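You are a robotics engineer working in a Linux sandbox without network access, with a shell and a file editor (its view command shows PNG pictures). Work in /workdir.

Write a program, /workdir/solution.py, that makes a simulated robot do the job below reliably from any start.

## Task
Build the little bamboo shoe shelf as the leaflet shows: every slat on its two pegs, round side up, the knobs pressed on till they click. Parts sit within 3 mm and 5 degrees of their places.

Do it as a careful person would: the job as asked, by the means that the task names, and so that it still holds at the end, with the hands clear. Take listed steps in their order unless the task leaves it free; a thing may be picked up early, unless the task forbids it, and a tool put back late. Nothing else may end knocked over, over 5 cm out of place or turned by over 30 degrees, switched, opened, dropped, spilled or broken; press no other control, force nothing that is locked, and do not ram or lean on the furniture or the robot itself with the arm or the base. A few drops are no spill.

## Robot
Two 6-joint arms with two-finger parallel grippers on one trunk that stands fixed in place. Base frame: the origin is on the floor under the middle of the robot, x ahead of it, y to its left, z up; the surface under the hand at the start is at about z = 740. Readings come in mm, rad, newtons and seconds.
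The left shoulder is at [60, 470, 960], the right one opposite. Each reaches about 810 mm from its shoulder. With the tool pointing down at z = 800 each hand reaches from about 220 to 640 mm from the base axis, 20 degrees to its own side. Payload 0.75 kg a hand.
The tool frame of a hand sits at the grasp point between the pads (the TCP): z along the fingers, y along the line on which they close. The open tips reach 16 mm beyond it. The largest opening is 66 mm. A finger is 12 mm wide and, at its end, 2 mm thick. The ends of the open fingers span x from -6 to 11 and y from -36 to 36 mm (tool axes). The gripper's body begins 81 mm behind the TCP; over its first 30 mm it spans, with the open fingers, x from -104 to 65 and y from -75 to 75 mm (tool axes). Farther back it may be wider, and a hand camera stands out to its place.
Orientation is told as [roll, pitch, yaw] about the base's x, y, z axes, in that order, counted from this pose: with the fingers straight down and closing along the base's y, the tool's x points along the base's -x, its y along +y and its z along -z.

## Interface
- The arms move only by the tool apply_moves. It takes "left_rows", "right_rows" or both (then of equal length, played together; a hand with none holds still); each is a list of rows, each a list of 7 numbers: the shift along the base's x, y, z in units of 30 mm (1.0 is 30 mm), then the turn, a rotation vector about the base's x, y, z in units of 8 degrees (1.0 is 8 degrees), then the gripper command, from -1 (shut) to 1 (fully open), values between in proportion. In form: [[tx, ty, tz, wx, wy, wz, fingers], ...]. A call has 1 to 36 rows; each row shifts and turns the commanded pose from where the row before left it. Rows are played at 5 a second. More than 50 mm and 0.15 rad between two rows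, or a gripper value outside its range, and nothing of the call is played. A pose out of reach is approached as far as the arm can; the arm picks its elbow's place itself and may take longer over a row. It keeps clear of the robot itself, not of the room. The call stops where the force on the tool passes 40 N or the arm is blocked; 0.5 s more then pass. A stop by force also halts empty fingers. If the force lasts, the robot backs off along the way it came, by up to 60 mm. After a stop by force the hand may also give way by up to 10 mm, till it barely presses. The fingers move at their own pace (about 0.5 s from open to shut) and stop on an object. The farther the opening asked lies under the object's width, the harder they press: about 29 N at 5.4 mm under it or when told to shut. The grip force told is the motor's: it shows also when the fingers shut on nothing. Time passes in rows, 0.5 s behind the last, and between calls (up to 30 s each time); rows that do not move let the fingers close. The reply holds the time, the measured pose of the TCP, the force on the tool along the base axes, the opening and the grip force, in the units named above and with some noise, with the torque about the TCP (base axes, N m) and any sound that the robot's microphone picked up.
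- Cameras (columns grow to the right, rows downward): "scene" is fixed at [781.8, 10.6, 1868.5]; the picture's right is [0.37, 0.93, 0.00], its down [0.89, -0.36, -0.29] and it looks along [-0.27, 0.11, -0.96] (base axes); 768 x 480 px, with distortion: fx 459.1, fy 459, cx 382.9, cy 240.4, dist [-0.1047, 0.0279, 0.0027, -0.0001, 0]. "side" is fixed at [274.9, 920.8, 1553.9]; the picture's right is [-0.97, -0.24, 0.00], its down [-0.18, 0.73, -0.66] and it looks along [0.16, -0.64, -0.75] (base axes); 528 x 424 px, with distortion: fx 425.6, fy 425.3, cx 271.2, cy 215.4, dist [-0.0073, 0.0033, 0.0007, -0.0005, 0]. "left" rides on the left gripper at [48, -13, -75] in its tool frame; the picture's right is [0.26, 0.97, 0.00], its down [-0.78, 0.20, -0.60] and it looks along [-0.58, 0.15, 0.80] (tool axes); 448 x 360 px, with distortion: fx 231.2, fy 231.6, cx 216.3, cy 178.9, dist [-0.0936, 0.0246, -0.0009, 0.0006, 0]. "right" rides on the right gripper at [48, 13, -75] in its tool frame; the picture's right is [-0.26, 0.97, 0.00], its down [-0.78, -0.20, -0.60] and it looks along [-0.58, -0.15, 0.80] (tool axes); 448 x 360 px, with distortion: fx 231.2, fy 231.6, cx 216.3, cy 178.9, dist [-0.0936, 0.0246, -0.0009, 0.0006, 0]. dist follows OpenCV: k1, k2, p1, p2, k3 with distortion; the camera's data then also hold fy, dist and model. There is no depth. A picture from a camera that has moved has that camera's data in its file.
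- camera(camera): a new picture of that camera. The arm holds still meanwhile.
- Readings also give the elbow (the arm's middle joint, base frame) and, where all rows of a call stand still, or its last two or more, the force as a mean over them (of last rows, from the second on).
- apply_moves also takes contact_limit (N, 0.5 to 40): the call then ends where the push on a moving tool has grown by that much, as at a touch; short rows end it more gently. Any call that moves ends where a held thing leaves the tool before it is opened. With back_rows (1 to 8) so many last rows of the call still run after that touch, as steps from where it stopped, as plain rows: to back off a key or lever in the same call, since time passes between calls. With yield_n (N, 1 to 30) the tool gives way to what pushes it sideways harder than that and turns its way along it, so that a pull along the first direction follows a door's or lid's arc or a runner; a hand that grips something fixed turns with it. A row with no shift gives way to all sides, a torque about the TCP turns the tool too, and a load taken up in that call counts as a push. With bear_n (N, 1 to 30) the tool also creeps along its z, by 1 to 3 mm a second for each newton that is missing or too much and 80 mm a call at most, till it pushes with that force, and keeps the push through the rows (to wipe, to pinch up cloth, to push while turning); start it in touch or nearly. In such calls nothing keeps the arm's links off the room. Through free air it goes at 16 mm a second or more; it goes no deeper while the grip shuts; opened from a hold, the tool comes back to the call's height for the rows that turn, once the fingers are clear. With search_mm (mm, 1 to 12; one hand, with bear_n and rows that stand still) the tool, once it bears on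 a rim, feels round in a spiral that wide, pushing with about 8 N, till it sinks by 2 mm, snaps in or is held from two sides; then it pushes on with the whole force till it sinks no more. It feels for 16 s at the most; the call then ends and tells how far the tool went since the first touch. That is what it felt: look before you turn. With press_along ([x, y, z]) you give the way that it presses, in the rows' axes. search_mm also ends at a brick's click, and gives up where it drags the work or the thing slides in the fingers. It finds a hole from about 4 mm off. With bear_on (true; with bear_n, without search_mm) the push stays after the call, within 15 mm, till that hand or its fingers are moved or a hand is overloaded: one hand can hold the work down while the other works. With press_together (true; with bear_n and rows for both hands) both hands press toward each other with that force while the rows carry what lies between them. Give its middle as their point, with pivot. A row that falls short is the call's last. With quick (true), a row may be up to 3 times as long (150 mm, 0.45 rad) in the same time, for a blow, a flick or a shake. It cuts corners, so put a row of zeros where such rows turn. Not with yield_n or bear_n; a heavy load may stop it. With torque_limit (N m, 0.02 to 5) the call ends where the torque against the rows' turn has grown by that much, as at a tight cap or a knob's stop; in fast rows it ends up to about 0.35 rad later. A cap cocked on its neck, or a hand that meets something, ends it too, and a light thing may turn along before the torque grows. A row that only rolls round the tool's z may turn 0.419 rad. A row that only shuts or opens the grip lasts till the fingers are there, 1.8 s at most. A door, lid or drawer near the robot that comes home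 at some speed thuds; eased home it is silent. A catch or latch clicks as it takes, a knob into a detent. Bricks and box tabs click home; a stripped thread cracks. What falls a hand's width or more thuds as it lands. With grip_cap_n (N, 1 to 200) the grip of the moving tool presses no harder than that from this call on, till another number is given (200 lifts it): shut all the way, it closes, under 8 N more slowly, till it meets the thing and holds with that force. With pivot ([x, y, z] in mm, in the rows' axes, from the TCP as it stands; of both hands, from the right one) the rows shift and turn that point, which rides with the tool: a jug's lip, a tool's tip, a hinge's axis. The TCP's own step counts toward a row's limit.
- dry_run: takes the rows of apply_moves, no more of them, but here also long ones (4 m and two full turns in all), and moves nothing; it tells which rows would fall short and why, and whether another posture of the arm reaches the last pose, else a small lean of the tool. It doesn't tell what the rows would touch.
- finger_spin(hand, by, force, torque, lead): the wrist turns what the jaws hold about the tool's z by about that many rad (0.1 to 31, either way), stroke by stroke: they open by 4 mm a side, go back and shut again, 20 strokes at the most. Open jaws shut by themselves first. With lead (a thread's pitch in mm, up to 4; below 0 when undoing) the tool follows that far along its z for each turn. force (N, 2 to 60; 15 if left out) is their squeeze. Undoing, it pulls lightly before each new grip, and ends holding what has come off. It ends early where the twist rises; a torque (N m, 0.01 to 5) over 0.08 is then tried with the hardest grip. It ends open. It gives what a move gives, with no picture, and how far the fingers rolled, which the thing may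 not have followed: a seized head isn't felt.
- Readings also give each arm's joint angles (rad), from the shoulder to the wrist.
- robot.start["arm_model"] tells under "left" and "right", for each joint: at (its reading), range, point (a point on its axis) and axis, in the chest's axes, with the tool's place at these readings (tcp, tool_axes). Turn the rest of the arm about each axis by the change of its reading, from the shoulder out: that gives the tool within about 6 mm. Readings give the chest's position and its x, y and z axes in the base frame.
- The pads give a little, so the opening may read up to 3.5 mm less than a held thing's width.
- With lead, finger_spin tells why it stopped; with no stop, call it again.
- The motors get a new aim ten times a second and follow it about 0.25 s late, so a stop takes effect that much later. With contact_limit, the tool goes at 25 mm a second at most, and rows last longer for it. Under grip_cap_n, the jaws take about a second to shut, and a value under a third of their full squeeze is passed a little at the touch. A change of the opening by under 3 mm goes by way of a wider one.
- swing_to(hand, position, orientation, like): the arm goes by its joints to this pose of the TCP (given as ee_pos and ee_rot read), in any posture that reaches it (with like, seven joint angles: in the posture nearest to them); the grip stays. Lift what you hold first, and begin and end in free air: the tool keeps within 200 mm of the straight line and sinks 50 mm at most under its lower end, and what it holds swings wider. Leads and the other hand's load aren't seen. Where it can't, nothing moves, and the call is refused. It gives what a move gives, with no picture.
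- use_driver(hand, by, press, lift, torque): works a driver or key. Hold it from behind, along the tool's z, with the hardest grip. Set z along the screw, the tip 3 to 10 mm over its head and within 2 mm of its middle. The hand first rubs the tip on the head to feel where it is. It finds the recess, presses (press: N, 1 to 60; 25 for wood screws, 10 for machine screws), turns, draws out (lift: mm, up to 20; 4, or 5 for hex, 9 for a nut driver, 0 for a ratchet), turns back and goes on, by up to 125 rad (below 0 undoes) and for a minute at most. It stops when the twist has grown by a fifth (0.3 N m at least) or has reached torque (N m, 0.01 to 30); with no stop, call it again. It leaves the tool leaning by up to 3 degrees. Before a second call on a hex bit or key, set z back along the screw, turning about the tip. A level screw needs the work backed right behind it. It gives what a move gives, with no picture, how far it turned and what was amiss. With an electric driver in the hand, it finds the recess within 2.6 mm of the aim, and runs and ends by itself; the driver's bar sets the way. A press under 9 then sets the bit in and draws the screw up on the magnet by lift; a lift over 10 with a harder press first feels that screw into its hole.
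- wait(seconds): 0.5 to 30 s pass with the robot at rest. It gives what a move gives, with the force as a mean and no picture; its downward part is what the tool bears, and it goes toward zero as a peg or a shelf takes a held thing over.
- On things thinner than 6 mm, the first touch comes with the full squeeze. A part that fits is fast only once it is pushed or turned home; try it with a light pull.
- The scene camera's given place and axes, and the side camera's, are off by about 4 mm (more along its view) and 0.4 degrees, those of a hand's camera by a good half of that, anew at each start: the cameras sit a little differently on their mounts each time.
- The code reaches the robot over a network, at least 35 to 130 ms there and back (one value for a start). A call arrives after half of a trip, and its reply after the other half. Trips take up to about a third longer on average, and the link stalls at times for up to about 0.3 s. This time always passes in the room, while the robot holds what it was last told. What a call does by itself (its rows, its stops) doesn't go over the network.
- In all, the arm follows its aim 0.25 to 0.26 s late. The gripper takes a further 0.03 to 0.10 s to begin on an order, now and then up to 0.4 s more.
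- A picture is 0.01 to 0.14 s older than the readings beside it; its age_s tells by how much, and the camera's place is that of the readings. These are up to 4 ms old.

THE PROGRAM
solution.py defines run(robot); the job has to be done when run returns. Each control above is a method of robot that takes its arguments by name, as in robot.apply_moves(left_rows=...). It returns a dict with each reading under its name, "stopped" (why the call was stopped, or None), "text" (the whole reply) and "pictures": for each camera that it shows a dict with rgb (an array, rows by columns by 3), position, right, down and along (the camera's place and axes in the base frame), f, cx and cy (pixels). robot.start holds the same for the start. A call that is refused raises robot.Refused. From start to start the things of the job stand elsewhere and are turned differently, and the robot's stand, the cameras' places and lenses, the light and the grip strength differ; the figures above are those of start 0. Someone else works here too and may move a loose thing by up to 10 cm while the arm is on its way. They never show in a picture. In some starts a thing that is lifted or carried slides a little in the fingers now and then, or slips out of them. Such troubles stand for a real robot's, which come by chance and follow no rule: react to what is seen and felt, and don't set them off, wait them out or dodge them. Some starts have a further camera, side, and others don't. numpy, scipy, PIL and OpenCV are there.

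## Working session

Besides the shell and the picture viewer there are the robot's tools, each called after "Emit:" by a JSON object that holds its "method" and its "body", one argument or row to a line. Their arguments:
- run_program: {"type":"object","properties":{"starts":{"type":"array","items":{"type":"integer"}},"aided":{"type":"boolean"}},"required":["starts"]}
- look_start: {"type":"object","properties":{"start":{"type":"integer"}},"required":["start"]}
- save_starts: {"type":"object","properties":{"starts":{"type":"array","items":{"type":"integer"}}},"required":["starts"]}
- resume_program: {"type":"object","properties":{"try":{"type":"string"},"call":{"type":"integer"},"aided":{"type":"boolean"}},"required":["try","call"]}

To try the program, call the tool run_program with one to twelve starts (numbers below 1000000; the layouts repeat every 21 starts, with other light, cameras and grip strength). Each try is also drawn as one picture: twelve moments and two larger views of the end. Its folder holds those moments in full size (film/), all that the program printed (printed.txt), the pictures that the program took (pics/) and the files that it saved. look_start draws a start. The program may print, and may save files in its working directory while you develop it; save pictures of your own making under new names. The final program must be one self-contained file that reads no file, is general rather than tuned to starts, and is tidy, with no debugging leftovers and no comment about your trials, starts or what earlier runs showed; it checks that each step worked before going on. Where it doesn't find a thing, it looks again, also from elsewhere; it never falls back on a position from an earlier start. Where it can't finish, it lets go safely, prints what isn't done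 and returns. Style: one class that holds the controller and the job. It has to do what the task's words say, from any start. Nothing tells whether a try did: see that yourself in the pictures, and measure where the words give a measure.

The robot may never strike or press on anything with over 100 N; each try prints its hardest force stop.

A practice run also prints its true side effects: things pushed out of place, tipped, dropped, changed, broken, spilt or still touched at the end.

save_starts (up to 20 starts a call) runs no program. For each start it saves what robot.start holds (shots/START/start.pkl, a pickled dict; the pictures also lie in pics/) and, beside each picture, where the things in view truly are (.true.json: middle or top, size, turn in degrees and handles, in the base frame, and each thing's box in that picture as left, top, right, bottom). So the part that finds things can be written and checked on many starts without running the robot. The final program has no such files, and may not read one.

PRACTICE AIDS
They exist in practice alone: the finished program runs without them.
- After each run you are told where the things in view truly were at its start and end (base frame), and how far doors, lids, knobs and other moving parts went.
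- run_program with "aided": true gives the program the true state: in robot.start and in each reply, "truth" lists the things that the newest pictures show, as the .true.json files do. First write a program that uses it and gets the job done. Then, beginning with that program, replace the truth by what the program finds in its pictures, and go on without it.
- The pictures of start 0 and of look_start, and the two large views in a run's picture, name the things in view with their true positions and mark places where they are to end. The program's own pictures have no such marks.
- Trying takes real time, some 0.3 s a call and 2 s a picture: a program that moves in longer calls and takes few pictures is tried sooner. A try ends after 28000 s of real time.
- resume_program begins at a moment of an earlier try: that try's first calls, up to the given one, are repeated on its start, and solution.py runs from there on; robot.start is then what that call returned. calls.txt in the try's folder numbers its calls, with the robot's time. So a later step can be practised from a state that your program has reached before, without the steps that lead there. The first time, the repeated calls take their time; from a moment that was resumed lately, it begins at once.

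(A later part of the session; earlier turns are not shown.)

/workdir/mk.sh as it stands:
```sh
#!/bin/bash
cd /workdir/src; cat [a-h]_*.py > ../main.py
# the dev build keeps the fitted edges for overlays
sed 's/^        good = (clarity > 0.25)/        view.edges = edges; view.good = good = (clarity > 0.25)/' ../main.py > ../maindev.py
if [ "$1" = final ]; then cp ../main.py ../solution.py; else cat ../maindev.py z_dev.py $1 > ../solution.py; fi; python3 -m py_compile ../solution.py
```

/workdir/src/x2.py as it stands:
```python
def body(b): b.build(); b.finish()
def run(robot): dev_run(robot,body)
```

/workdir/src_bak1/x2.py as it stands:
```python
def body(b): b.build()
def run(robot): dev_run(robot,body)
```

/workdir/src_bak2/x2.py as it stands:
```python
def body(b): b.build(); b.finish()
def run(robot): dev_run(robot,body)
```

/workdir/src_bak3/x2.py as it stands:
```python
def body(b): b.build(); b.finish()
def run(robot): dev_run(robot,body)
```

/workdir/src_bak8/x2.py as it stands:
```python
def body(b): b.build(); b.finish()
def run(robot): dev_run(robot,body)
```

```bash
cd /workdir && python3 -c "
import cv2,numpy as np
L=[(94,'734_right'),(94,'737_right'),(94,'720_left'),(83,'554_right'),(83,'556_right'),(83,'576_right'),(84,'222_right'),(84,'224_right'),(84,'245_right')]
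ims=[]
for n,f in L:
    im=np.ascontiguousarray(cv2.resize(cv2.imread(f'runs/025_start{n}/pics/{f}.png'),None,fx=1.4,fy=1.4,interpolation=cv2.INTER_CUBIC)[::-1,::-1]); cv2.putText(im,f'{n} {f}',(4,18),0,.6,(0,255,255),2); ims.append(im)
cv2.imwrite('v/a.png',np.vstack([np.hstack(ims[i:i+3]) for i in range(0,9,3)]))"
```

```text
(no output)
```

View /workdir/v/a.png

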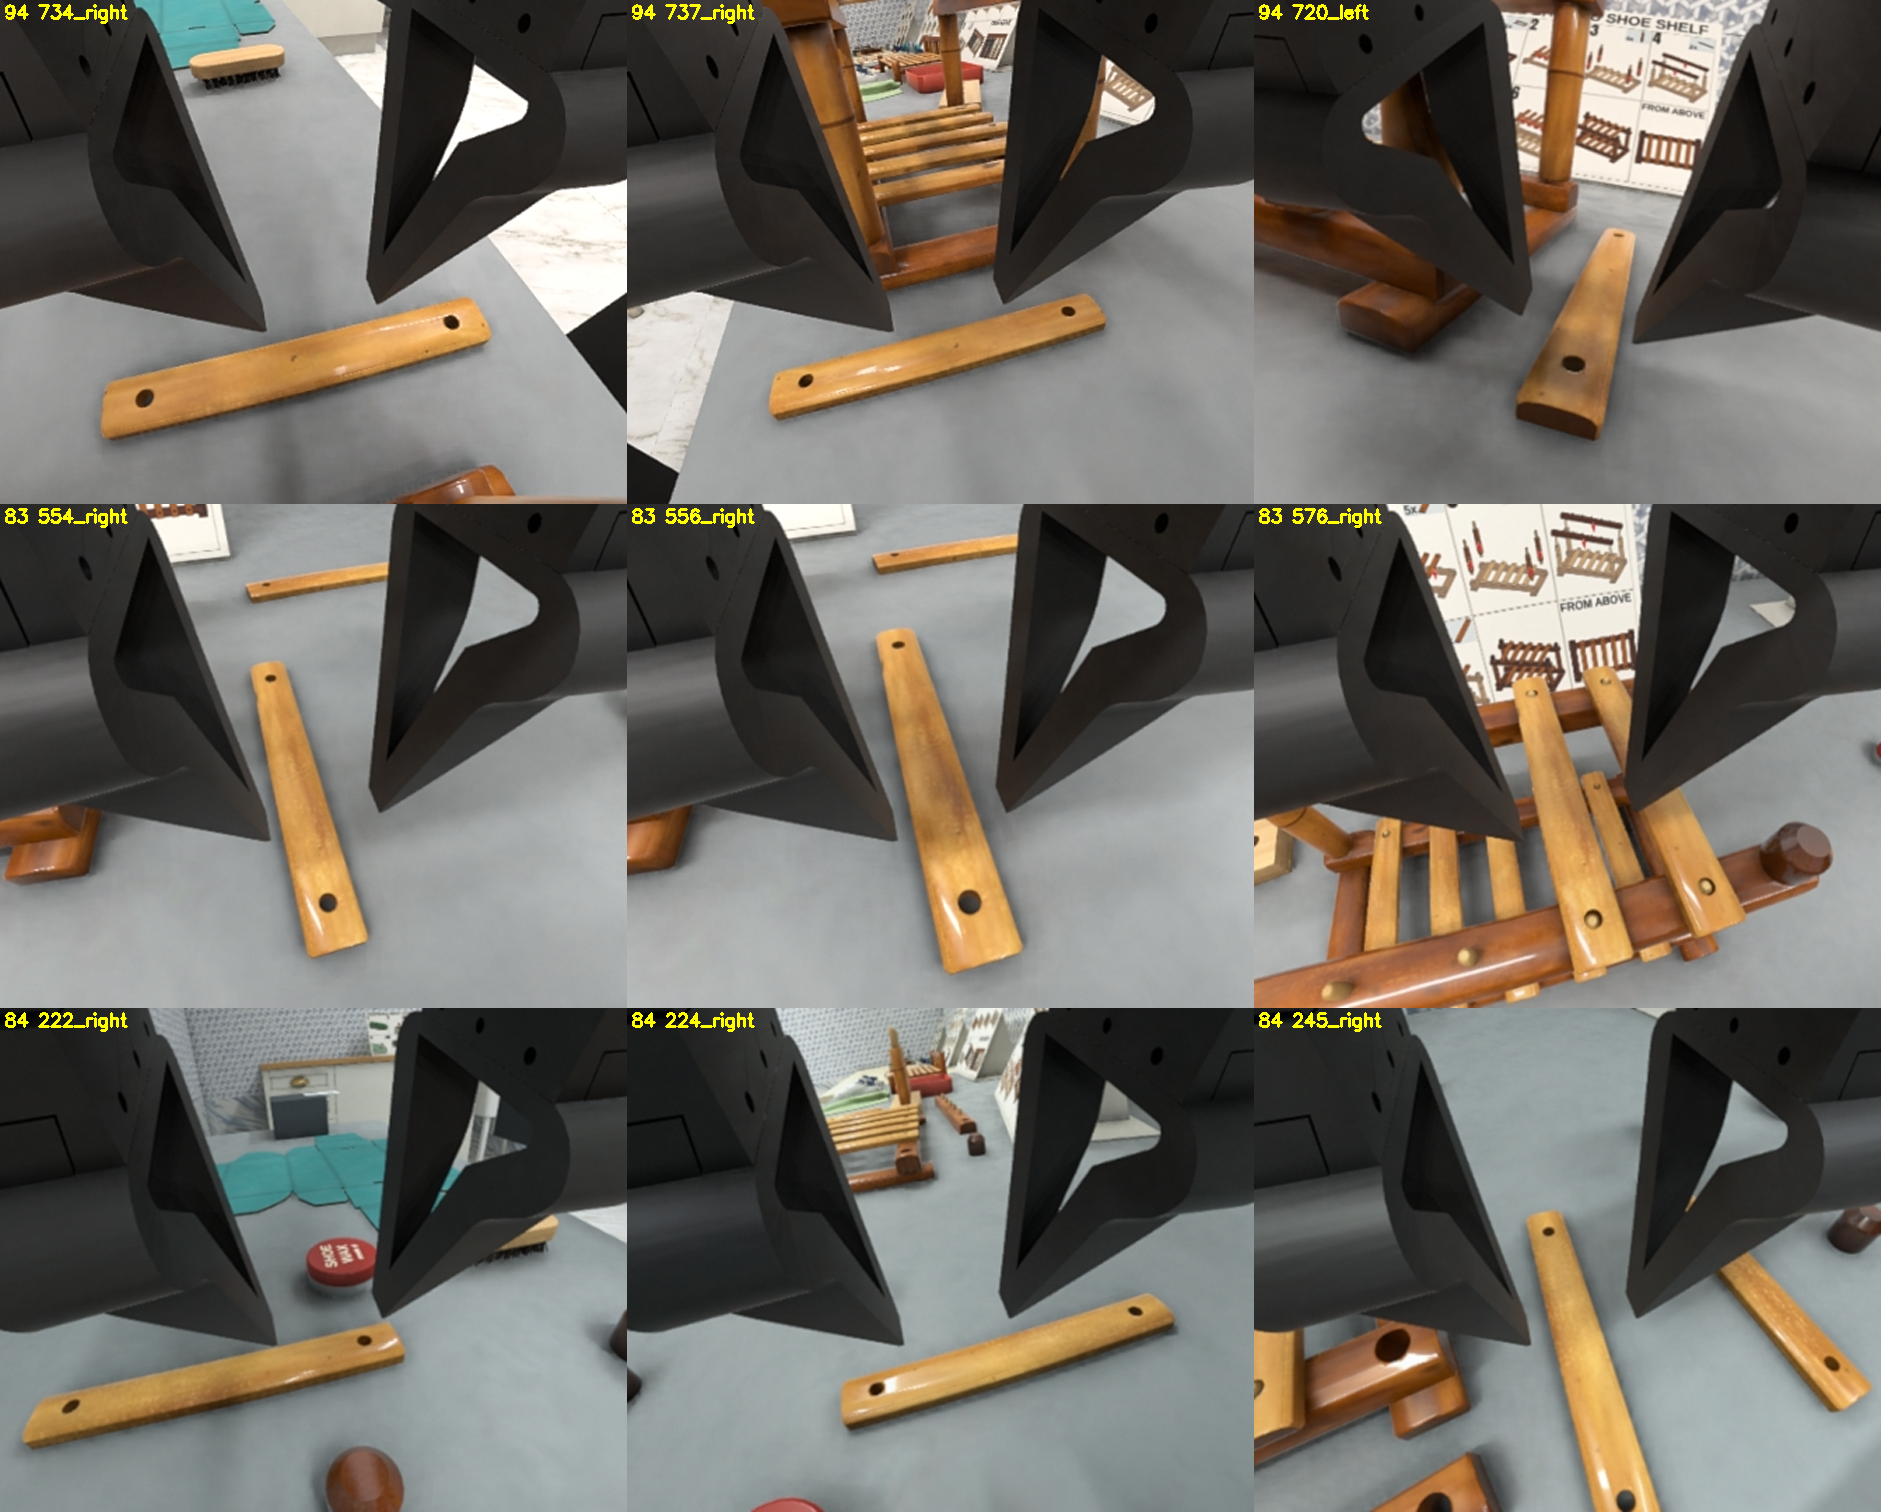

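```bash
cd /workdir && python3 -c "
import cv2,numpy as np
L=[(83,'637_right'),(83,'640_right'),(83,'664_right'),(86,'325_scene'),(85,'268_scene'),(86,'349_scene')]
ims=[]
for n,f in L:
    im=cv2.imread(f'runs/025_start{n}/pics/{f}.png')
    im=im[120:480,200:648] if 'scene' in f else im[::-1,::-1]
    im=np.ascontiguousarray(cv2.resize(im,None,fx=1.3,fy=1.3,interpolation=cv2.INTER_CUBIC)); cv2.putText(im,f'{n} {f}',(4,18),0,.6,(0,255,255),2); ims.append(im)
cv2.imwrite('v/a.png',np.vstack([np.hstack(ims[i:i+3]) for i in range(0,6,3)]))"; cp solution.py final_025.py
```

```text
(no output)
```

View /workdir/v/a.png

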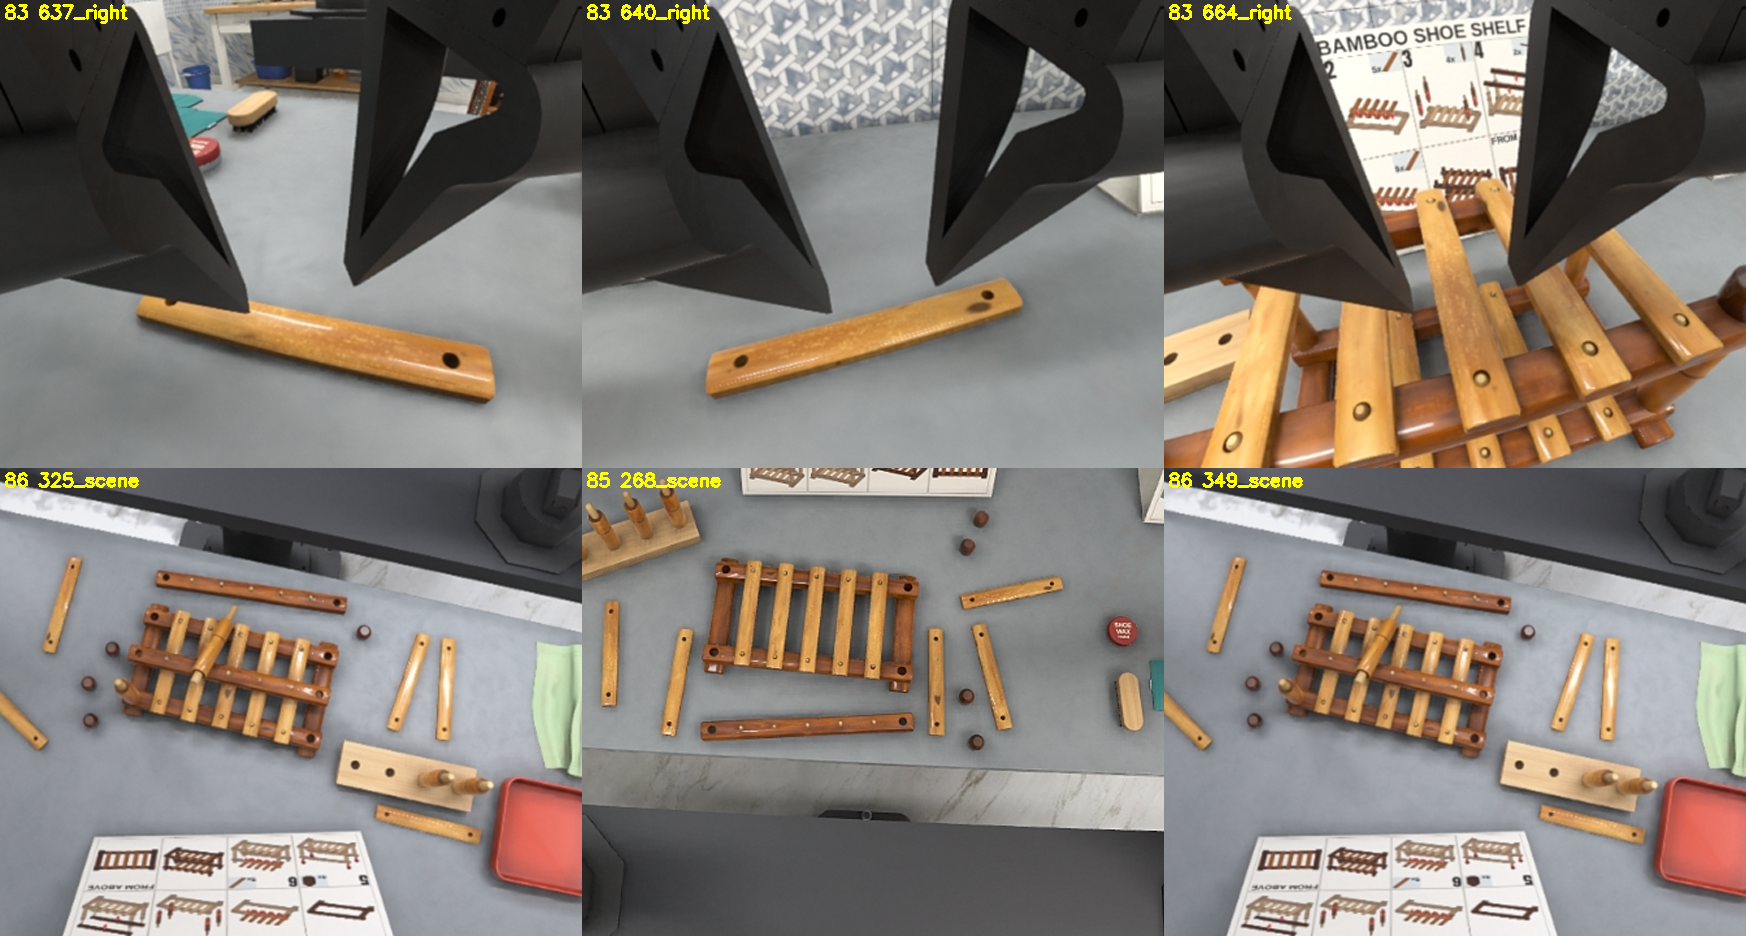

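```bash
cd /workdir && ./mk.sh x2.py && cp -r src src_bak9
```

```text
(no output)
```

Emit:
{"method": "run_program", "body": {
  "starts": [91,92,93,95,97,98,99,100,101,106,107,108]
}}

```text
start 91: the program ran to its end; ended at 1345 s after 626 calls; force stops 0; side effects: none; picture: runs/026_start91/film.png
truly, at the start (base frame, mm): shelf frame middle [455.0, 133.0, 763.0], turned -91.0 degrees; bamboo slat middle [384.0, 343.0, 744.0], turned -90.0 degrees; bamboo slat middle [433.0, -63.0, 744.0], turned -93.0 degrees; bamboo slat middle [371.0, 406.0, 744.0], turned -87.0 degrees; bamboo slat middle [321.0, -125.0, 744.0], turned -96.0 degrees; bamboo slat middle [243.0, 461.0, 744.0], turned -1.0 degrees; bamboo slat middle [574.0, -197.0, 744.0], turned -40.0 degrees; bamboo slat middle [365.0, 456.0, 744.0], turned -93.0 degrees; bamboo slat middle [397.0, -202.0, 744.0], turned -88.0 degrees; bamboo slat middle [386.0, 533.0, 744.0], turned -95.0 degrees; bamboo slat middle [369.0, -264.0, 744.0], turned -86.0 degrees; top rail middle [289.0, 134.0, 755.0], turned -82.0 degrees; top rail middle [590.0, 130.0, 755.0], turned -92.0 degrees; bamboo post middle [537.0, 545.0, 829.0], turned -84.0 degrees; bamboo post middle [542.0, 490.0, 829.0], turned -84.0 degrees; bamboo post middle [548.0, 434.0, 829.0], turned -84.0 degrees
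truly, at the end (base frame, mm): shelf frame middle [455.0, 133.0, 763.0], turned -91.0 degrees; bamboo slat middle [456.0, 133.0, 780.0], turned -91.0 degrees; bamboo slat middle [456.0, 233.0, 780.0], turned -91.0 degrees; bamboo slat middle [455.0, 133.0, 910.0], turned -90.0 degrees; bamboo slat middle [456.0, 184.0, 910.0], turned -91.0 degrees; bamboo slat middle [457.0, 233.0, 910.0], turned 89.0 degrees; bamboo slat middle [454.0, 34.0, 780.0], turned -91.0 degrees; bamboo slat middle [454.0, 84.0, 910.0], turned 90.0 degrees; bamboo slat middle [454.0, 34.0, 910.0], turned -90.0 degrees; bamboo slat middle [454.0, 83.0, 780.0], turned -91.0 degrees; bamboo slat middle [455.0, 184.0, 780.0], turned -91.0 degrees; top rail middle [387.0, 134.0, 901.0], turned -91.0 degrees; top rail middle [523.0, 133.0, 901.0], turned -91.0 degrees; bamboo post middle [389.0, 279.0, 840.0], turned -90.0 degrees; bamboo post middle [526.0, 277.0, 840.0], turned -91.0 degrees; bamboo post middle [385.0, -11.0, 840.0], turned -180.0 degrees
The shelf is built.
seated [5, 4, 2, 4, 5] calls 626

start 92: the program ran to its end; ended at 1261 s after 613 calls; force stops 0; side effects: none; picture: runs/026_start92/film.png
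truly, at the start (base frame, mm): shelf frame middle [431.0, 72.0, 763.0], turned -89.0 degrees; bamboo slat middle [354.0, 290.0, 744.0], turned -84.0 degrees; bamboo slat middle [361.0, -119.0, 744.0], turned -90.0 degrees; bamboo slat middle [385.0, 344.0, 744.0], turned -92.0 degrees; bamboo slat middle [341.0, -172.0, 744.0], turned -91.0 degrees; bamboo slat middle [362.0, 393.0, 744.0], turned -87.0 degrees; bamboo slat middle [329.0, -258.0, 744.0], turned -94.0 degrees; bamboo slat middle [357.0, 448.0, 744.0], turned -90.0 degrees; bamboo slat middle [506.0, -356.0, 744.0], turned -4.0 degrees; bamboo slat middle [332.0, 507.0, 744.0], turned 86.0 degrees; bamboo slat middle [348.0, -330.0, 744.0], turned -78.0 degrees; top rail middle [275.0, 77.0, 755.0], turned -95.0 degrees; top rail middle [583.0, 85.0, 755.0], turned -90.0 degrees; bamboo post middle [578.0, 460.0, 829.0], turned -107.0 degrees; bamboo post middle [562.0, 407.0, 829.0], turned -107.0 degrees; bamboo post middle [546.0, 353.0, 829.0], turned -107.0 degrees
truly, at the end (base frame, mm): shelf frame middle [431.0, 72.0, 763.0], turned -89.0 degrees; bamboo slat middle [430.0, 122.0, 780.0], turned -89.0 degrees; bamboo slat middle [432.0, 22.0, 780.0], turned -89.0 degrees; bamboo slat middle [432.0, 72.0, 910.0], turned -89.0 degrees; bamboo slat middle [434.0, -28.0, 910.0], turned -89.0 degrees; bamboo slat middle [431.0, 121.0, 910.0], turned -89.0 degrees; bamboo slat middle [432.0, 21.0, 910.0], turned 91.0 degrees; bamboo slat middle [429.0, 172.0, 780.0], turned -89.0 degrees; bamboo slat middle [431.0, 72.0, 780.0], turned -89.0 degrees; bamboo slat middle [429.0, 172.0, 910.0], turned 91.0 degrees; bamboo slat middle [432.0, -28.0, 780.0], turned -88.0 degrees; top rail middle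 [363.0, 70.0, 901.0], turned -89.0 degrees; top rail middle [500.0, 73.0, 901.0], turned -89.0 degrees; bamboo post middle [360.0, 216.0, 840.0], turned -89.0 degrees; bamboo post middle [496.0, 218.0, 840.0], turned -89.0 degrees; bamboo post middle [365.0, -75.0, 840.0], turned -149.0 degrees
The shelf is built.
seated [5, 4, 2, 4, 5] calls 613

start 93: the program ran to its end; ended at 2046 s after 1024 calls; force stops 0; side effects: none; picture: runs/026_start93/film.png
truly, at the start (base frame, mm): shelf frame middle [430.0, 188.0, 763.0], turned -92.0 degrees; bamboo slat middle [360.0, 390.0, 744.0], turned -87.0 degrees; bamboo slat middle [400.0, -12.0, 744.0], turned -89.0 degrees; bamboo slat middle [354.0, 442.0, 744.0], turned -84.0 degrees; bamboo slat middle [373.0, -66.0, 744.0], turned -90.0 degrees; bamboo slat middle [723.0, 489.0, 744.0], turned -12.0 degrees; bamboo slat middle [325.0, -134.0, 744.0], turned -93.0 degrees; bamboo slat middle [335.0, 555.0, 744.0], turned -90.0 degrees; bamboo slat middle [343.0, -190.0, 744.0], turned -92.0 degrees; bamboo slat middle [350.0, 614.0, 744.0], turned -101.0 degrees; bamboo slat middle [371.0, -252.0, 744.0], turned -87.0 degrees; top rail middle [283.0, 172.0, 755.0], turned -90.0 degrees; top rail middle [595.0, 219.0, 755.0], turned -87.0 degrees; bamboo post middle [498.0, 593.0, 829.0], turned -87.0 degrees; bamboo post middle [501.0, 537.0, 829.0], turned -87.0 degrees; bamboo post middle [504.0, 481.0, 829.0], turned -87.0 degrees
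truly, at the end (base frame, mm): shelf frame middle [431.0, 187.0, 763.0], turned -93.0 degrees; bamboo slat middle [428.0, 137.0, 780.0], turned -93.0 degrees; bamboo slat middle [434.0, 238.0, 780.0], turned -93.0 degrees; bamboo slat middle [432.0, 188.0, 780.0], turned -93.0 degrees; bamboo slat middle [434.0, 237.0, 910.0], turned -93.0 degrees; bamboo slat middle [436.0, 288.0, 910.0], turned -93.0 degrees; bamboo slat middle [432.0, 188.0, 910.0], turned -93.0 degrees; bamboo slat middle [427.0, 87.0, 910.0], turned -93.0 degrees; bamboo slat middle [436.0, 287.0, 780.0], turned -93.0 degrees; bamboo slat middle [429.0, 138.0, 910.0], turned -93.0 degrees; bamboo slat middle [426.0, 88.0, 780.0], turned 87.0 degrees; top rail middle [499.0, 184.0, 901.0], turned -93.0 degrees; top rail middle [364.0, 191.0, 901.0], turned -93.0 degrees; bamboo post middle [371.0, 335.0, 840.0], turned -94.0 degrees; bamboo post middle [506.0, 328.0, 840.0], turned -93.0 degrees; bamboo post middle [357.0, 45.0, 840.0], turned -78.0 degrees
Setback: a slat won't go into its place
Setback: a slat won't go into its place
Setback: a slat won't go into its place
Setback: a slat won't go into its place
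Setting down: the left arm stopped: stopped in row 9 (left hand): the force on the tool changed by as much as was asked; the commanded pose now lies on the row's line, as far along as the tool got
Setback: a knob isn't where it was
Setback: the left arm stopped: left hand out of reach, approached as far as the arm can
The shelf is built.
seated [5, 4, 2, 4, 5] calls 1024

start 95: the program ran to its end; ended at 1349 s after 644 calls; force stops 0; side effects: none; picture: runs/026_start95/film.png
truly, at the start (base frame, mm): shelf frame middle [424.0, 96.0, 763.0], turned -91.0 degrees; bamboo slat middle [605.0, 348.0, 744.0], turned 177.0 degrees; bamboo slat middle [374.0, -110.0, 744.0], turned -89.0 degrees; bamboo slat middle [383.0, 340.0, 744.0], turned -94.0 degrees; bamboo slat middle [379.0, -169.0, 744.0], turned -96.0 degrees; bamboo slat middle [330.0, 403.0, 744.0], turned -90.0 degrees; bamboo slat middle [378.0, -232.0, 744.0], turned -87.0 degrees; bamboo slat middle [363.0, 453.0, 744.0], turned -90.0 degrees; bamboo slat middle [363.0, -278.0, 744.0], turned -90.0 degrees; bamboo slat middle [340.0, 534.0, 744.0], turned -96.0 degrees; bamboo slat middle [362.0, -346.0, 744.0], turned 92.0 degrees; top rail middle [286.0, 121.0, 755.0], turned -89.0 degrees; top rail middle [568.0, 63.0, 755.0], turned -90.0 degrees; bamboo post middle [526.0, 483.0, 829.0], turned -90.0 degrees; bamboo post middle [525.0, 427.0, 829.0], turned -90.0 degrees; bamboo post middle [525.0, 371.0, 829.0], turned -90.0 degrees
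truly, at the end (base frame, mm): shelf frame middle [424.0, 96.0, 763.0], turned -91.0 degrees; bamboo slat middle [423.0, 97.0, 910.0], turned -91.0 degrees; bamboo slat middle [425.0, 195.0, 780.0], turned -91.0 degrees; bamboo slat middle [424.0, 146.0, 780.0], turned -91.0 degrees; bamboo slat middle [422.0, 46.0, 780.0], turned -90.0 degrees; bamboo slat middle [424.0, 197.0, 910.0], turned -91.0 degrees; bamboo slat middle [423.0, 47.0, 910.0], turned -91.0 degrees; bamboo slat middle [423.0, 147.0, 910.0], turned -91.0 degrees; bamboo slat middle [422.0, -4.0, 780.0], turned 89.0 degrees; bamboo slat middle [423.0, 95.0, 780.0], turned -91.0 degrees; bamboo slat middle [422.0, -3.0, 910.0], turned -91.0 degrees; top rail middle [355.0, 98.0, 901.0], turned -91.0 degrees; top rail middle [491.0, 96.0, 901.0], turned -91.0 degrees; bamboo post middle [357.0, 242.0, 840.0], turned -91.0 degrees; bamboo post middle [494.0, 241.0, 840.0], turned -92.0 degrees; bamboo post middle [354.0, -48.0, 840.0], turned -150.0 degrees
Setback: the fingers missed a knob
Setback: the left arm stopped: stopped in row 9 (left hand): the held thing left the tool; the commanded pose is now the measured one
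The shelf is built.
seated [5, 4, 2, 4, 5] calls 644

start 97: the program ran to its end; ended at 1456 s after 703 calls; force stops 0; side effects: none; picture: runs/026_start97/film.png
truly, at the start (base frame, mm): shelf frame middle [499.0, 135.0, 763.0], turned -91.0 degrees; bamboo slat middle [403.0, 348.0, 744.0], turned -86.0 degrees; bamboo slat middle [417.0, -116.0, 744.0], turned -97.0 degrees; bamboo slat middle [404.0, 601.0, 744.0], turned 82.0 degrees; bamboo slat middle [541.0, -206.0, 744.0], turned 177.0 degrees; bamboo slat middle [409.0, 429.0, 744.0], turned -82.0 degrees; bamboo slat middle [425.0, -170.0, 744.0], turned -88.0 degrees; bamboo slat middle [395.0, 527.0, 744.0], turned -106.0 degrees; bamboo slat middle [415.0, -226.0, 744.0], turned -96.0 degrees; bamboo slat middle [628.0, 400.0, 744.0], turned 167.0 degrees; bamboo slat middle [403.0, -281.0, 744.0], turned -86.0 degrees; top rail middle [342.0, 150.0, 755.0], turned -90.0 degrees; top rail middle [658.0, 133.0, 755.0], turned -88.0 degrees; bamboo post middle [546.0, 529.0, 829.0], turned -89.0 degrees; bamboo post middle [547.0, 473.0, 829.0], turned -89.0 degrees; bamboo post middle [548.0, 417.0, 829.0], turned -89.0 degrees
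truly, at the end (base frame, mm): shelf frame middle [499.0, 136.0, 763.0], turned -91.0 degrees; bamboo slat middle [499.0, 136.0, 780.0], turned -91.0 degrees; bamboo slat middle [499.0, 86.0, 780.0], turned -91.0 degrees; bamboo slat middle [498.0, 135.0, 910.0], turned -91.0 degrees; bamboo slat middle [498.0, 85.0, 910.0], turned 90.0 degrees; bamboo slat middle [499.0, 235.0, 910.0], turned -91.0 degrees; bamboo slat middle [499.0, 36.0, 780.0], turned -91.0 degrees; bamboo slat middle [500.0, 185.0, 780.0], turned -91.0 degrees; bamboo slat middle [497.0, 34.0, 910.0], turned 90.0 degrees; bamboo slat middle [499.0, 185.0, 910.0], turned 89.0 degrees; bamboo slat middle [501.0, 235.0, 780.0], turned -91.0 degrees; top rail middle [431.0, 135.0, 901.0], turned -91.0 degrees; top rail middle [567.0, 134.0, 901.0], turned -91.0 degrees; bamboo post middle [432.0, 281.0, 840.0], turned -90.0 degrees; bamboo post middle [569.0, 279.0, 840.0], turned 104.0 degrees; bamboo post middle [430.0, -9.0, 840.0], turned -136.0 degrees
Setback: the left arm stopped: stopped in row 9 (left hand): the held thing left the tool; the commanded pose is now the measured one
Setback: the right arm stopped: stopped in row 10 (right hand): the held thing left the tool; the commanded pose is now the measured one
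Setback: the left arm stopped: stopped in row 12 (left hand): the held thing left the tool; the commanded pose is now the measured one
The shelf is built.
seated [5, 4, 2, 4, 5] calls 703

start 98: the program ran to its end; ended at 1189 s after 585 calls; force stops 0; side effects: none; picture: runs/026_start98/film.png
truly, at the start (base frame, mm): shelf frame middle [440.0, 85.0, 763.0], turned -90.0 degrees; bamboo slat middle [363.0, 298.0, 744.0], turned -90.0 degrees; bamboo slat middle [361.0, -119.0, 744.0], turned -90.0 degrees; bamboo slat middle [364.0, 356.0, 744.0], turned -94.0 degrees; bamboo slat middle [373.0, -163.0, 744.0], turned 93.0 degrees; bamboo slat middle [378.0, 426.0, 744.0], turned 73.0 degrees; bamboo slat middle [420.0, -213.0, 744.0], turned -87.0 degrees; bamboo slat middle [600.0, 397.0, 744.0], turned -3.0 degrees; bamboo slat middle [386.0, -272.0, 744.0], turned -89.0 degrees; bamboo slat middle [329.0, 530.0, 744.0], turned -111.0 degrees; bamboo slat middle [439.0, -338.0, 744.0], turned -76.0 degrees; top rail middle [297.0, 79.0, 755.0], turned -92.0 degrees; top rail middle [595.0, 67.0, 755.0], turned -86.0 degrees; bamboo post middle [528.0, 468.0, 829.0], turned -94.0 degrees; bamboo post middle [524.0, 412.0, 829.0], turned -94.0 degrees; bamboo post middle [520.0, 356.0, 829.0], turned -94.0 degrees
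truly, at the end (base frame, mm): shelf frame middle [439.0, 85.0, 763.0], turned -90.0 degrees; bamboo slat middle [439.0, 185.0, 780.0], turned -89.0 degrees; bamboo slat middle [439.0, 35.0, 780.0], turned -90.0 degrees; bamboo slat middle [439.0, 84.0, 910.0], turned -90.0 degrees; bamboo slat middle [439.0, 34.0, 910.0], turned 90.0 degrees; bamboo slat middle [439.0, 184.0, 910.0], turned 90.0 degrees; bamboo slat middle [439.0, 85.0, 780.0], turned -90.0 degrees; bamboo slat middle [439.0, 134.0, 910.0], turned -90.0 degrees; bamboo slat middle [439.0, -16.0, 910.0], turned 90.0 degrees; bamboo slat middle [438.0, 135.0, 780.0], turned -90.0 degrees; bamboo slat middle [440.0, -15.0, 780.0], turned -90.0 degrees; top rail middle [371.0, 84.0, 901.0], turned -90.0 degrees; top rail middle [507.0, 84.0, 901.0], turned -90.0 degrees; bamboo post middle [371.0, 229.0, 840.0], turned -88.0 degrees; bamboo post middle [507.0, 230.0, 840.0], turned -90.0 degrees; bamboo post middle [372.0, -61.0, 840.0], turned -149.0 degrees
The shelf is built.
seated [5, 4, 2, 4, 5] calls 585

start 99: the program ran to its end; ended at 1498 s after 725 calls; force stops 0; side effects: none; picture: runs/026_start99/film.png
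truly, at the start (base frame, mm): shelf frame middle [477.0, -61.0, 763.0], turned -89.0 degrees; bamboo slat middle [417.0, 131.0, 744.0], turned -89.0 degrees; bamboo slat middle [396.0, -277.0, 744.0], turned -94.0 degrees; bamboo slat middle [435.0, 188.0, 744.0], turned 98.0 degrees; bamboo slat middle [412.0, -322.0, 744.0], turned -90.0 degrees; bamboo slat middle [372.0, 246.0, 744.0], turned -91.0 degrees; bamboo slat middle [411.0, -376.0, 744.0], turned -94.0 degrees; bamboo slat middle [370.0, 290.0, 744.0], turned -93.0 degrees; bamboo slat middle [435.0, -427.0, 744.0], turned -88.0 degrees; bamboo slat middle [393.0, 367.0, 744.0], turned -106.0 degrees; bamboo slat middle [440.0, -493.0, 744.0], turned -77.0 degrees; top rail middle [347.0, -65.0, 755.0], turned -90.0 degrees; top rail middle [640.0, -140.0, 755.0], turned -91.0 degrees; bamboo post middle [649.0, 347.0, 829.0], turned -90.0 degrees; bamboo post middle [649.0, 291.0, 829.0], turned -90.0 degrees; bamboo post middle [650.0, 235.0, 829.0], turned -90.0 degrees
truly, at the end (base frame, mm): shelf frame middle [477.0, -61.0, 763.0], turned -89.0 degrees; bamboo slat middle [476.0, 39.0, 780.0], turned -89.0 degrees; bamboo slat middle [476.0, -61.0, 780.0], turned -89.0 degrees; bamboo slat middle [478.0, -61.0, 911.0], turned -89.0 degrees; bamboo slat middle [479.0, -161.0, 780.0], turned -89.0 degrees; bamboo slat middle [475.0, -11.0, 780.0], turned 91.0 degrees; bamboo slat middle [478.0, -110.0, 780.0], turned -89.0 degrees; bamboo slat middle [477.0, -11.0, 911.0], turned -89.0 degrees; bamboo slat middle [479.0, -161.0, 911.0], turned -89.0 degrees; bamboo slat middle [476.0, 39.0, 911.0], turned 91.0 degrees; bamboo slat middle [478.0, -111.0, 911.0], turned -89.0 degrees;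 top rail middle [409.0, -62.0, 901.0], turned 91.0 degrees; top rail middle [546.0, -60.0, 901.0], turned -89.0 degrees; bamboo post middle [407.0, 83.0, 840.0], turned -89.0 degrees; bamboo post middle [543.0, 86.0, 840.0], turned -120.0 degrees; bamboo post middle [412.0, -208.0, 840.0], turned -134.0 degrees
Setback: a slat won't go into its place
The shelf is built.
seated [5, 4, 2, 4, 5] calls 725

start 100: the program ran to its end; ended at 1590 s after 758 calls; force stops 0; side effects: none; picture: runs/026_start100/film.png
truly, at the start (base frame, mm): shelf frame middle [443.0, 132.0, 763.0], turned -93.0 degrees; bamboo slat middle [353.0, 347.0, 744.0], turned -93.0 degrees; bamboo slat middle [361.0, -69.0, 744.0], turned -90.0 degrees; bamboo slat middle [372.0, 409.0, 744.0], turned -88.0 degrees; bamboo slat middle [370.0, -147.0, 744.0], turned -90.0 degrees; bamboo slat middle [363.0, 482.0, 744.0], turned 112.0 degrees; bamboo slat middle [604.0, -127.0, 744.0], turned 84.0 degrees; bamboo slat middle [604.0, 447.0, 744.0], turned 6.0 degrees; bamboo slat middle [393.0, -194.0, 744.0], turned -95.0 degrees; bamboo slat middle [362.0, 593.0, 744.0], turned -97.0 degrees; bamboo slat middle [329.0, -268.0, 744.0], turned -91.0 degrees; top rail middle [284.0, 142.0, 755.0], turned -85.0 degrees; top rail middle [618.0, 126.0, 755.0], turned -89.0 degrees; bamboo post middle [532.0, 526.0, 829.0], turned -96.0 degrees; bamboo post middle [526.0, 471.0, 829.0], turned -96.0 degrees; bamboo post middle [520.0, 415.0, 829.0], turned -96.0 degrees
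truly, at the end (base frame, mm): shelf frame middle [442.0, 133.0, 763.0], turned -93.0 degrees; bamboo slat middle [442.0, 132.0, 780.0], turned -93.0 degrees; bamboo slat middle [439.0, 83.0, 910.0], turned -94.0 degrees; bamboo slat middle [445.0, 182.0, 780.0], turned -93.0 degrees; bamboo slat middle [446.0, 182.0, 910.0], turned -94.0 degrees; bamboo slat middle [448.0, 233.0, 780.0], turned 87.0 degrees; bamboo slat middle [436.0, 32.0, 780.0], turned 87.0 degrees; bamboo slat middle [442.0, 132.0, 910.0], turned 86.0 degrees; bamboo slat middle [436.0, 33.0, 910.0], turned -94.0 degrees; bamboo slat middle [438.0, 83.0, 780.0], turned 86.0 degrees; bamboo slat middle [448.0, 232.0, 910.0], turned -94.0 degrees; top rail middle [511.0, 128.0, 901.0], turned -93.0 degrees; top rail middle [374.0, 137.0, 901.0], turned 86.0 degrees; bamboo post middle [383.0, 282.0, 840.0], turned -95.0 degrees; bamboo post middle [519.0, 273.0, 840.0], turned -93.0 degrees; bamboo post middle [365.0, -8.0, 840.0], turned -153.0 degrees
Setback: the held rail can't be made out
Setback: the held rail can't be made out
Setback: a rail isn't where it was
The shelf is built.
seated [5, 4, 2, 4, 5] calls 758

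start 101: the program ran to its end; ended at 1593 s after 757 calls; force stops 0; side effects: none; picture: runs/026_start101/film.png
truly, at the start (base frame, mm): shelf frame middle [435.0, 87.0, 763.0], turned -89.0 degrees; bamboo slat middle [357.0, 287.0, 744.0], turned -92.0 degrees; bamboo slat middle [360.0, -131.0, 744.0], turned -90.0 degrees; bamboo slat middle [336.0, 336.0, 744.0], turned -95.0 degrees; bamboo slat middle [372.0, -178.0, 744.0], turned -87.0 degrees; bamboo slat middle [384.0, 396.0, 744.0], turned -93.0 degrees; bamboo slat middle [368.0, -227.0, 744.0], turned -91.0 degrees; bamboo slat middle [403.0, 472.0, 744.0], turned -94.0 degrees; bamboo slat middle [566.0, -385.0, 744.0], turned 16.0 degrees; bamboo slat middle [365.0, 543.0, 744.0], turned 95.0 degrees; bamboo slat middle [390.0, -336.0, 744.0], turned -91.0 degrees; top rail middle [267.0, 78.0, 755.0], turned -88.0 degrees; top rail middle [598.0, 105.0, 755.0], turned -87.0 degrees; bamboo post middle [564.0, 492.0, 829.0], turned -80.0 degrees; bamboo post middle [574.0, 437.0, 829.0], turned -80.0 degrees; bamboo post middle [583.0, 382.0, 829.0], turned -80.0 degrees
truly, at the end (base frame, mm): shelf frame middle [438.0, 87.0, 763.0], turned -88.0 degrees; bamboo slat middle [435.0, 187.0, 780.0], turned -88.0 degrees; bamboo slat middle [440.0, 37.0, 780.0], turned -88.0 degrees; bamboo slat middle [435.0, 188.0, 910.0], turned -88.0 degrees; bamboo slat middle [441.0, -13.0, 910.0], turned -87.0 degrees; bamboo slat middle [437.0, 87.0, 910.0], turned -87.0 degrees; bamboo slat middle [438.0, 88.0, 780.0], turned 92.0 degrees; bamboo slat middle [436.0, 138.0, 910.0], turned -88.0 degrees; bamboo slat middle [438.0, 37.0, 910.0], turned 93.0 degrees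; bamboo slat middle [436.0, 137.0, 780.0], turned 92.0 degrees; bamboo slat middle [442.0, -12.0, 780.0], turned 92.0 degrees; top rail middle [370.0, 84.0, 901.0], turned -88.0 degrees; top rail middle [506.0, 90.0, 901.0], turned -88.0 degrees; bamboo post middle [366.0, 230.0, 840.0], turned -89.0 degrees; bamboo post middle [502.0, 235.0, 840.0], turned -89.0 degrees; bamboo post middle [375.0, -60.0, 840.0], turned -147.0 degrees
Setback: the left arm stopped: stopped in row 13 (left hand): the held thing left the tool; the commanded pose is now the measured one
Setback: a slat isn't where it was
Setback: a slat isn't where it was
The shelf is built.
seated [5, 4, 2, 4, 5] calls 757

start 106: the program ran to its end; ended at 1522 s after 721 calls; force stops 0; side effects: none; picture: runs/026_start106/film.png
truly, at the start (base frame, mm): shelf frame middle [479.0, 132.0, 763.0], turned -93.0 degrees; bamboo slat middle [376.0, 339.0, 744.0], turned -94.0 degrees; bamboo slat middle [396.0, -66.0, 744.0], turned -89.0 degrees; bamboo slat middle [401.0, 398.0, 744.0], turned -88.0 degrees; bamboo slat middle [409.0, -153.0, 744.0], turned -76.0 degrees; bamboo slat middle [417.0, 450.0, 744.0], turned -85.0 degrees; bamboo slat middle [550.0, -189.0, 744.0], turned -165.0 degrees; bamboo slat middle [407.0, 498.0, 744.0], turned -90.0 degrees; bamboo slat middle [667.0, -282.0, 744.0], turned -170.0 degrees; bamboo slat middle [429.0, 563.0, 744.0], turned -79.0 degrees; bamboo slat middle [382.0, -226.0, 744.0], turned -100.0 degrees; top rail middle [315.0, 131.0, 755.0], turned -85.0 degrees; top rail middle [647.0, 121.0, 755.0], turned -85.0 degrees; bamboo post middle [573.0, 514.0, 829.0], turned -68.0 degrees; bamboo post middle [594.0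, 462.0, 829.0], turned -68.0 degrees; bamboo post middle [616.0, 410.0, 829.0], turned -68.0 degrees
truly, at the end (base frame, mm): shelf frame middle [479.0, 132.0, 763.0], turned -93.0 degrees; bamboo slat middle [485.0, 232.0, 780.0], turned -93.0 degrees; bamboo slat middle [476.0, 84.0, 910.0], turned -93.0 degrees; bamboo slat middle [476.0, 83.0, 780.0], turned -93.0 degrees; bamboo slat middle [473.0, 34.0, 910.0], turned -93.0 degrees; bamboo slat middle [481.0, 183.0, 910.0], turned -93.0 degrees; bamboo slat middle [474.0, 32.0, 780.0], turned 87.0 degrees; bamboo slat middle [478.0, 132.0, 780.0], turned -93.0 degrees; bamboo slat middle [478.0, 133.0, 910.0], turned -93.0 degrees; bamboo slat middle [482.0, 181.0, 780.0], turned -93.0 degrees; bamboo slat middle [484.0, 233.0, 910.0], turned -93.0 degrees; top rail middle [411.0, 137.0, 901.0], turned -93.0 degrees; top rail middle [546.0, 130.0, 901.0], turned -93.0 degrees; bamboo post middle [419.0, 281.0, 840.0], turned -93.0 degrees; bamboo post middle [555.0, 274.0, 840.0], turned 162.0 degrees; bamboo post middle [403.0, -9.0, 840.0], turned -170.0 degrees
Setback: the right arm stopped: stopped in row 9 (right hand): the held thing left the tool; the commanded pose is now the measured one
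The shelf is built.
seated [5, 4, 2, 4, 5] calls 721

start 107: the program ran to its end; ended at 1324 s after 631 calls; force stops 0; side effects: none; picture: runs/026_start107/film.png
truly, at the start (base frame, mm): shelf frame middle [425.0, 34.0, 763.0], turned -91.0 degrees; bamboo slat middle [360.0, 244.0, 744.0], turned -88.0 degrees; bamboo slat middle [689.0, -277.0, 744.0], turned 153.0 degrees; bamboo slat middle [366.0, 322.0, 744.0], turned -99.0 degrees; bamboo slat middle [361.0, -224.0, 744.0], turned -85.0 degrees; bamboo slat middle [586.0, 390.0, 744.0], turned 178.0 degrees; bamboo slat middle [363.0, -275.0, 744.0], turned -90.0 degrees; bamboo slat middle [364.0, 385.0, 744.0], turned -84.0 degrees; bamboo slat middle [333.0, -342.0, 744.0], turned -91.0 degrees; bamboo slat middle [382.0, 500.0, 744.0], turned -85.0 degrees; bamboo slat middle [557.0, -313.0, 744.0], turned -30.0 degrees; top rail middle [274.0, 33.0, 755.0], turned -87.0 degrees; top rail middle [558.0, 46.0, 755.0], turned -93.0 degrees; bamboo post middle [520.0, 424.0, 829.0], turned -90.0 degrees; bamboo post middle [520.0, 368.0, 829.0], turned -90.0 degrees; bamboo post middle [520.0, 312.0, 829.0], turned -90.0 degrees
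truly, at the end (base frame, mm): shelf frame middle [425.0, 34.0, 763.0], turned -91.0 degrees; bamboo slat middle [427.0, 134.0, 780.0], turned -91.0 degrees; bamboo slat middle [425.0, 33.0, 780.0], turned 89.0 degrees; bamboo slat middle [427.0, 84.0, 780.0], turned -90.0 degrees; bamboo slat middle [426.0, -15.0, 780.0], turned -91.0 degrees; bamboo slat middle [426.0, 34.0, 910.0], turned -90.0 degrees; bamboo slat middle [424.0, -66.0, 780.0], turned -91.0 degrees; bamboo slat middle [425.0, 83.0, 910.0], turned -90.0 degrees; bamboo slat middle [425.0, -66.0, 910.0], turned -90.0 degrees; bamboo slat middle [426.0, 134.0, 910.0], turned -90.0 degrees; bamboo slat middle [425.0, -16.0, 910.0], turned -90.0 degrees; top rail middle [358.0, 34.0, 901.0], turned -91.0 degrees; top rail middle [494.0, 34.0, 901.0], turned -90.0 degrees; bamboo post middle [359.0, 179.0, 840.0], turned -91.0 degrees; bamboo post middle [494.0, 178.0, 840.0], turned 103.0 degrees; bamboo post middle [357.0, -111.0, 840.0], turned 164.0 degrees
Setback: the rail sits badly in the fingers
Setback: the rail sits badly in the fingers
Setback: the rail sits badly in the fingers
Setback: the rail sits badly in the fingers
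Setting down: the left arm stopped: stopped in row 22 (left hand): the force on the tool changed by as much as was asked; the commanded pose now lies on the row's line, as far along as the tool got
Setback: a knob isn't where it was
Setback: no knob can be brought to its place
The shelf is built.
seated [5, 4, 2, 4, 5] calls 631

start 108: the program ran to its end; ended at 1416 s after 663 calls; force stops 0; side effects: none; picture: runs/026_start108/film.png
truly, at the start (base frame, mm): shelf frame middle [458.0, 24.0, 763.0], turned -90.0 degrees; bamboo slat middle [343.0, 229.0, 744.0], turned -85.0 degrees; bamboo slat middle [329.0, -175.0, 744.0], turned -88.0 degrees; bamboo slat middle [359.0, 280.0, 744.0], turned -86.0 degrees; bamboo slat middle [376.0, -231.0, 744.0], turned -85.0 degrees; bamboo slat middle [357.0, 347.0, 744.0], turned -92.0 degrees; bamboo slat middle [381.0, -399.0, 744.0], turned 96.0 degrees; bamboo slat middle [362.0, 407.0, 744.0], turned -91.0 degrees; bamboo slat middle [324.0, -313.0, 744.0], turned -94.0 degrees; bamboo slat middle [372.0, 495.0, 744.0], turned -99.0 degrees; bamboo slat middle [585.0, -451.0, 744.0], turned 11.0 degrees; top rail middle [281.0, 29.0, 755.0], turned -95.0 degrees; top rail middle [583.0, 35.0, 755.0], turned -90.0 degrees; bamboo post middle [528.0, 424.0, 829.0], turned -99.0 degrees; bamboo post middle [518.0, 368.0, 829.0], turned -99.0 degrees; bamboo post middle [509.0, 313.0, 829.0], turned -99.0 degrees
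truly, at the end (base frame, mm): shelf frame middle [458.0, 24.0, 763.0], turned -90.0 degrees; bamboo slat middle [458.0, 123.0, 910.0], turned -90.0 degrees; bamboo slat middle [459.0, -28.0, 910.0], turned -90.0 degrees; bamboo slat middle [458.0, 73.0, 910.0], turned 89.0 degrees; bamboo slat middle [457.0, 23.0, 780.0], turned -90.0 degrees; bamboo slat middle [457.0, 74.0, 780.0], turned -90.0 degrees; bamboo slat middle [458.0, -76.0, 780.0], turned 91.0 degrees; bamboo slat middle [457.0, 123.0, 780.0], turned -90.0 degrees; bamboo slat middle [458.0, -27.0, 780.0], turned 90.0 degrees; bamboo slat middle [459.0, 22.0, 910.0], turned 90.0 degrees; bamboo slat middle [458.0, -77.0, 910.0], turned 90.0 degrees; top rail middle [527.0, 23.0, 901.0], turned -90.0 degrees; top rail middle [390.0, 24.0, 901.0], turned -90.0 degrees; bamboo post middle [389.0, 169.0, 840.0], turned -91.0 degrees; bamboo post middle [526.0, 168.0, 840.0], turned -136.0 degrees; bamboo post middle [390.0, -121.0, 840.0], turned 175.0 degrees
Setback: a slat has slipped out
Setback: a slat isn't where it was
Setback: a slat has slipped out
Setback: the held slat can't be made out
The shelf is built.
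seated [5, 4, 2, 4, 5] calls 663
```

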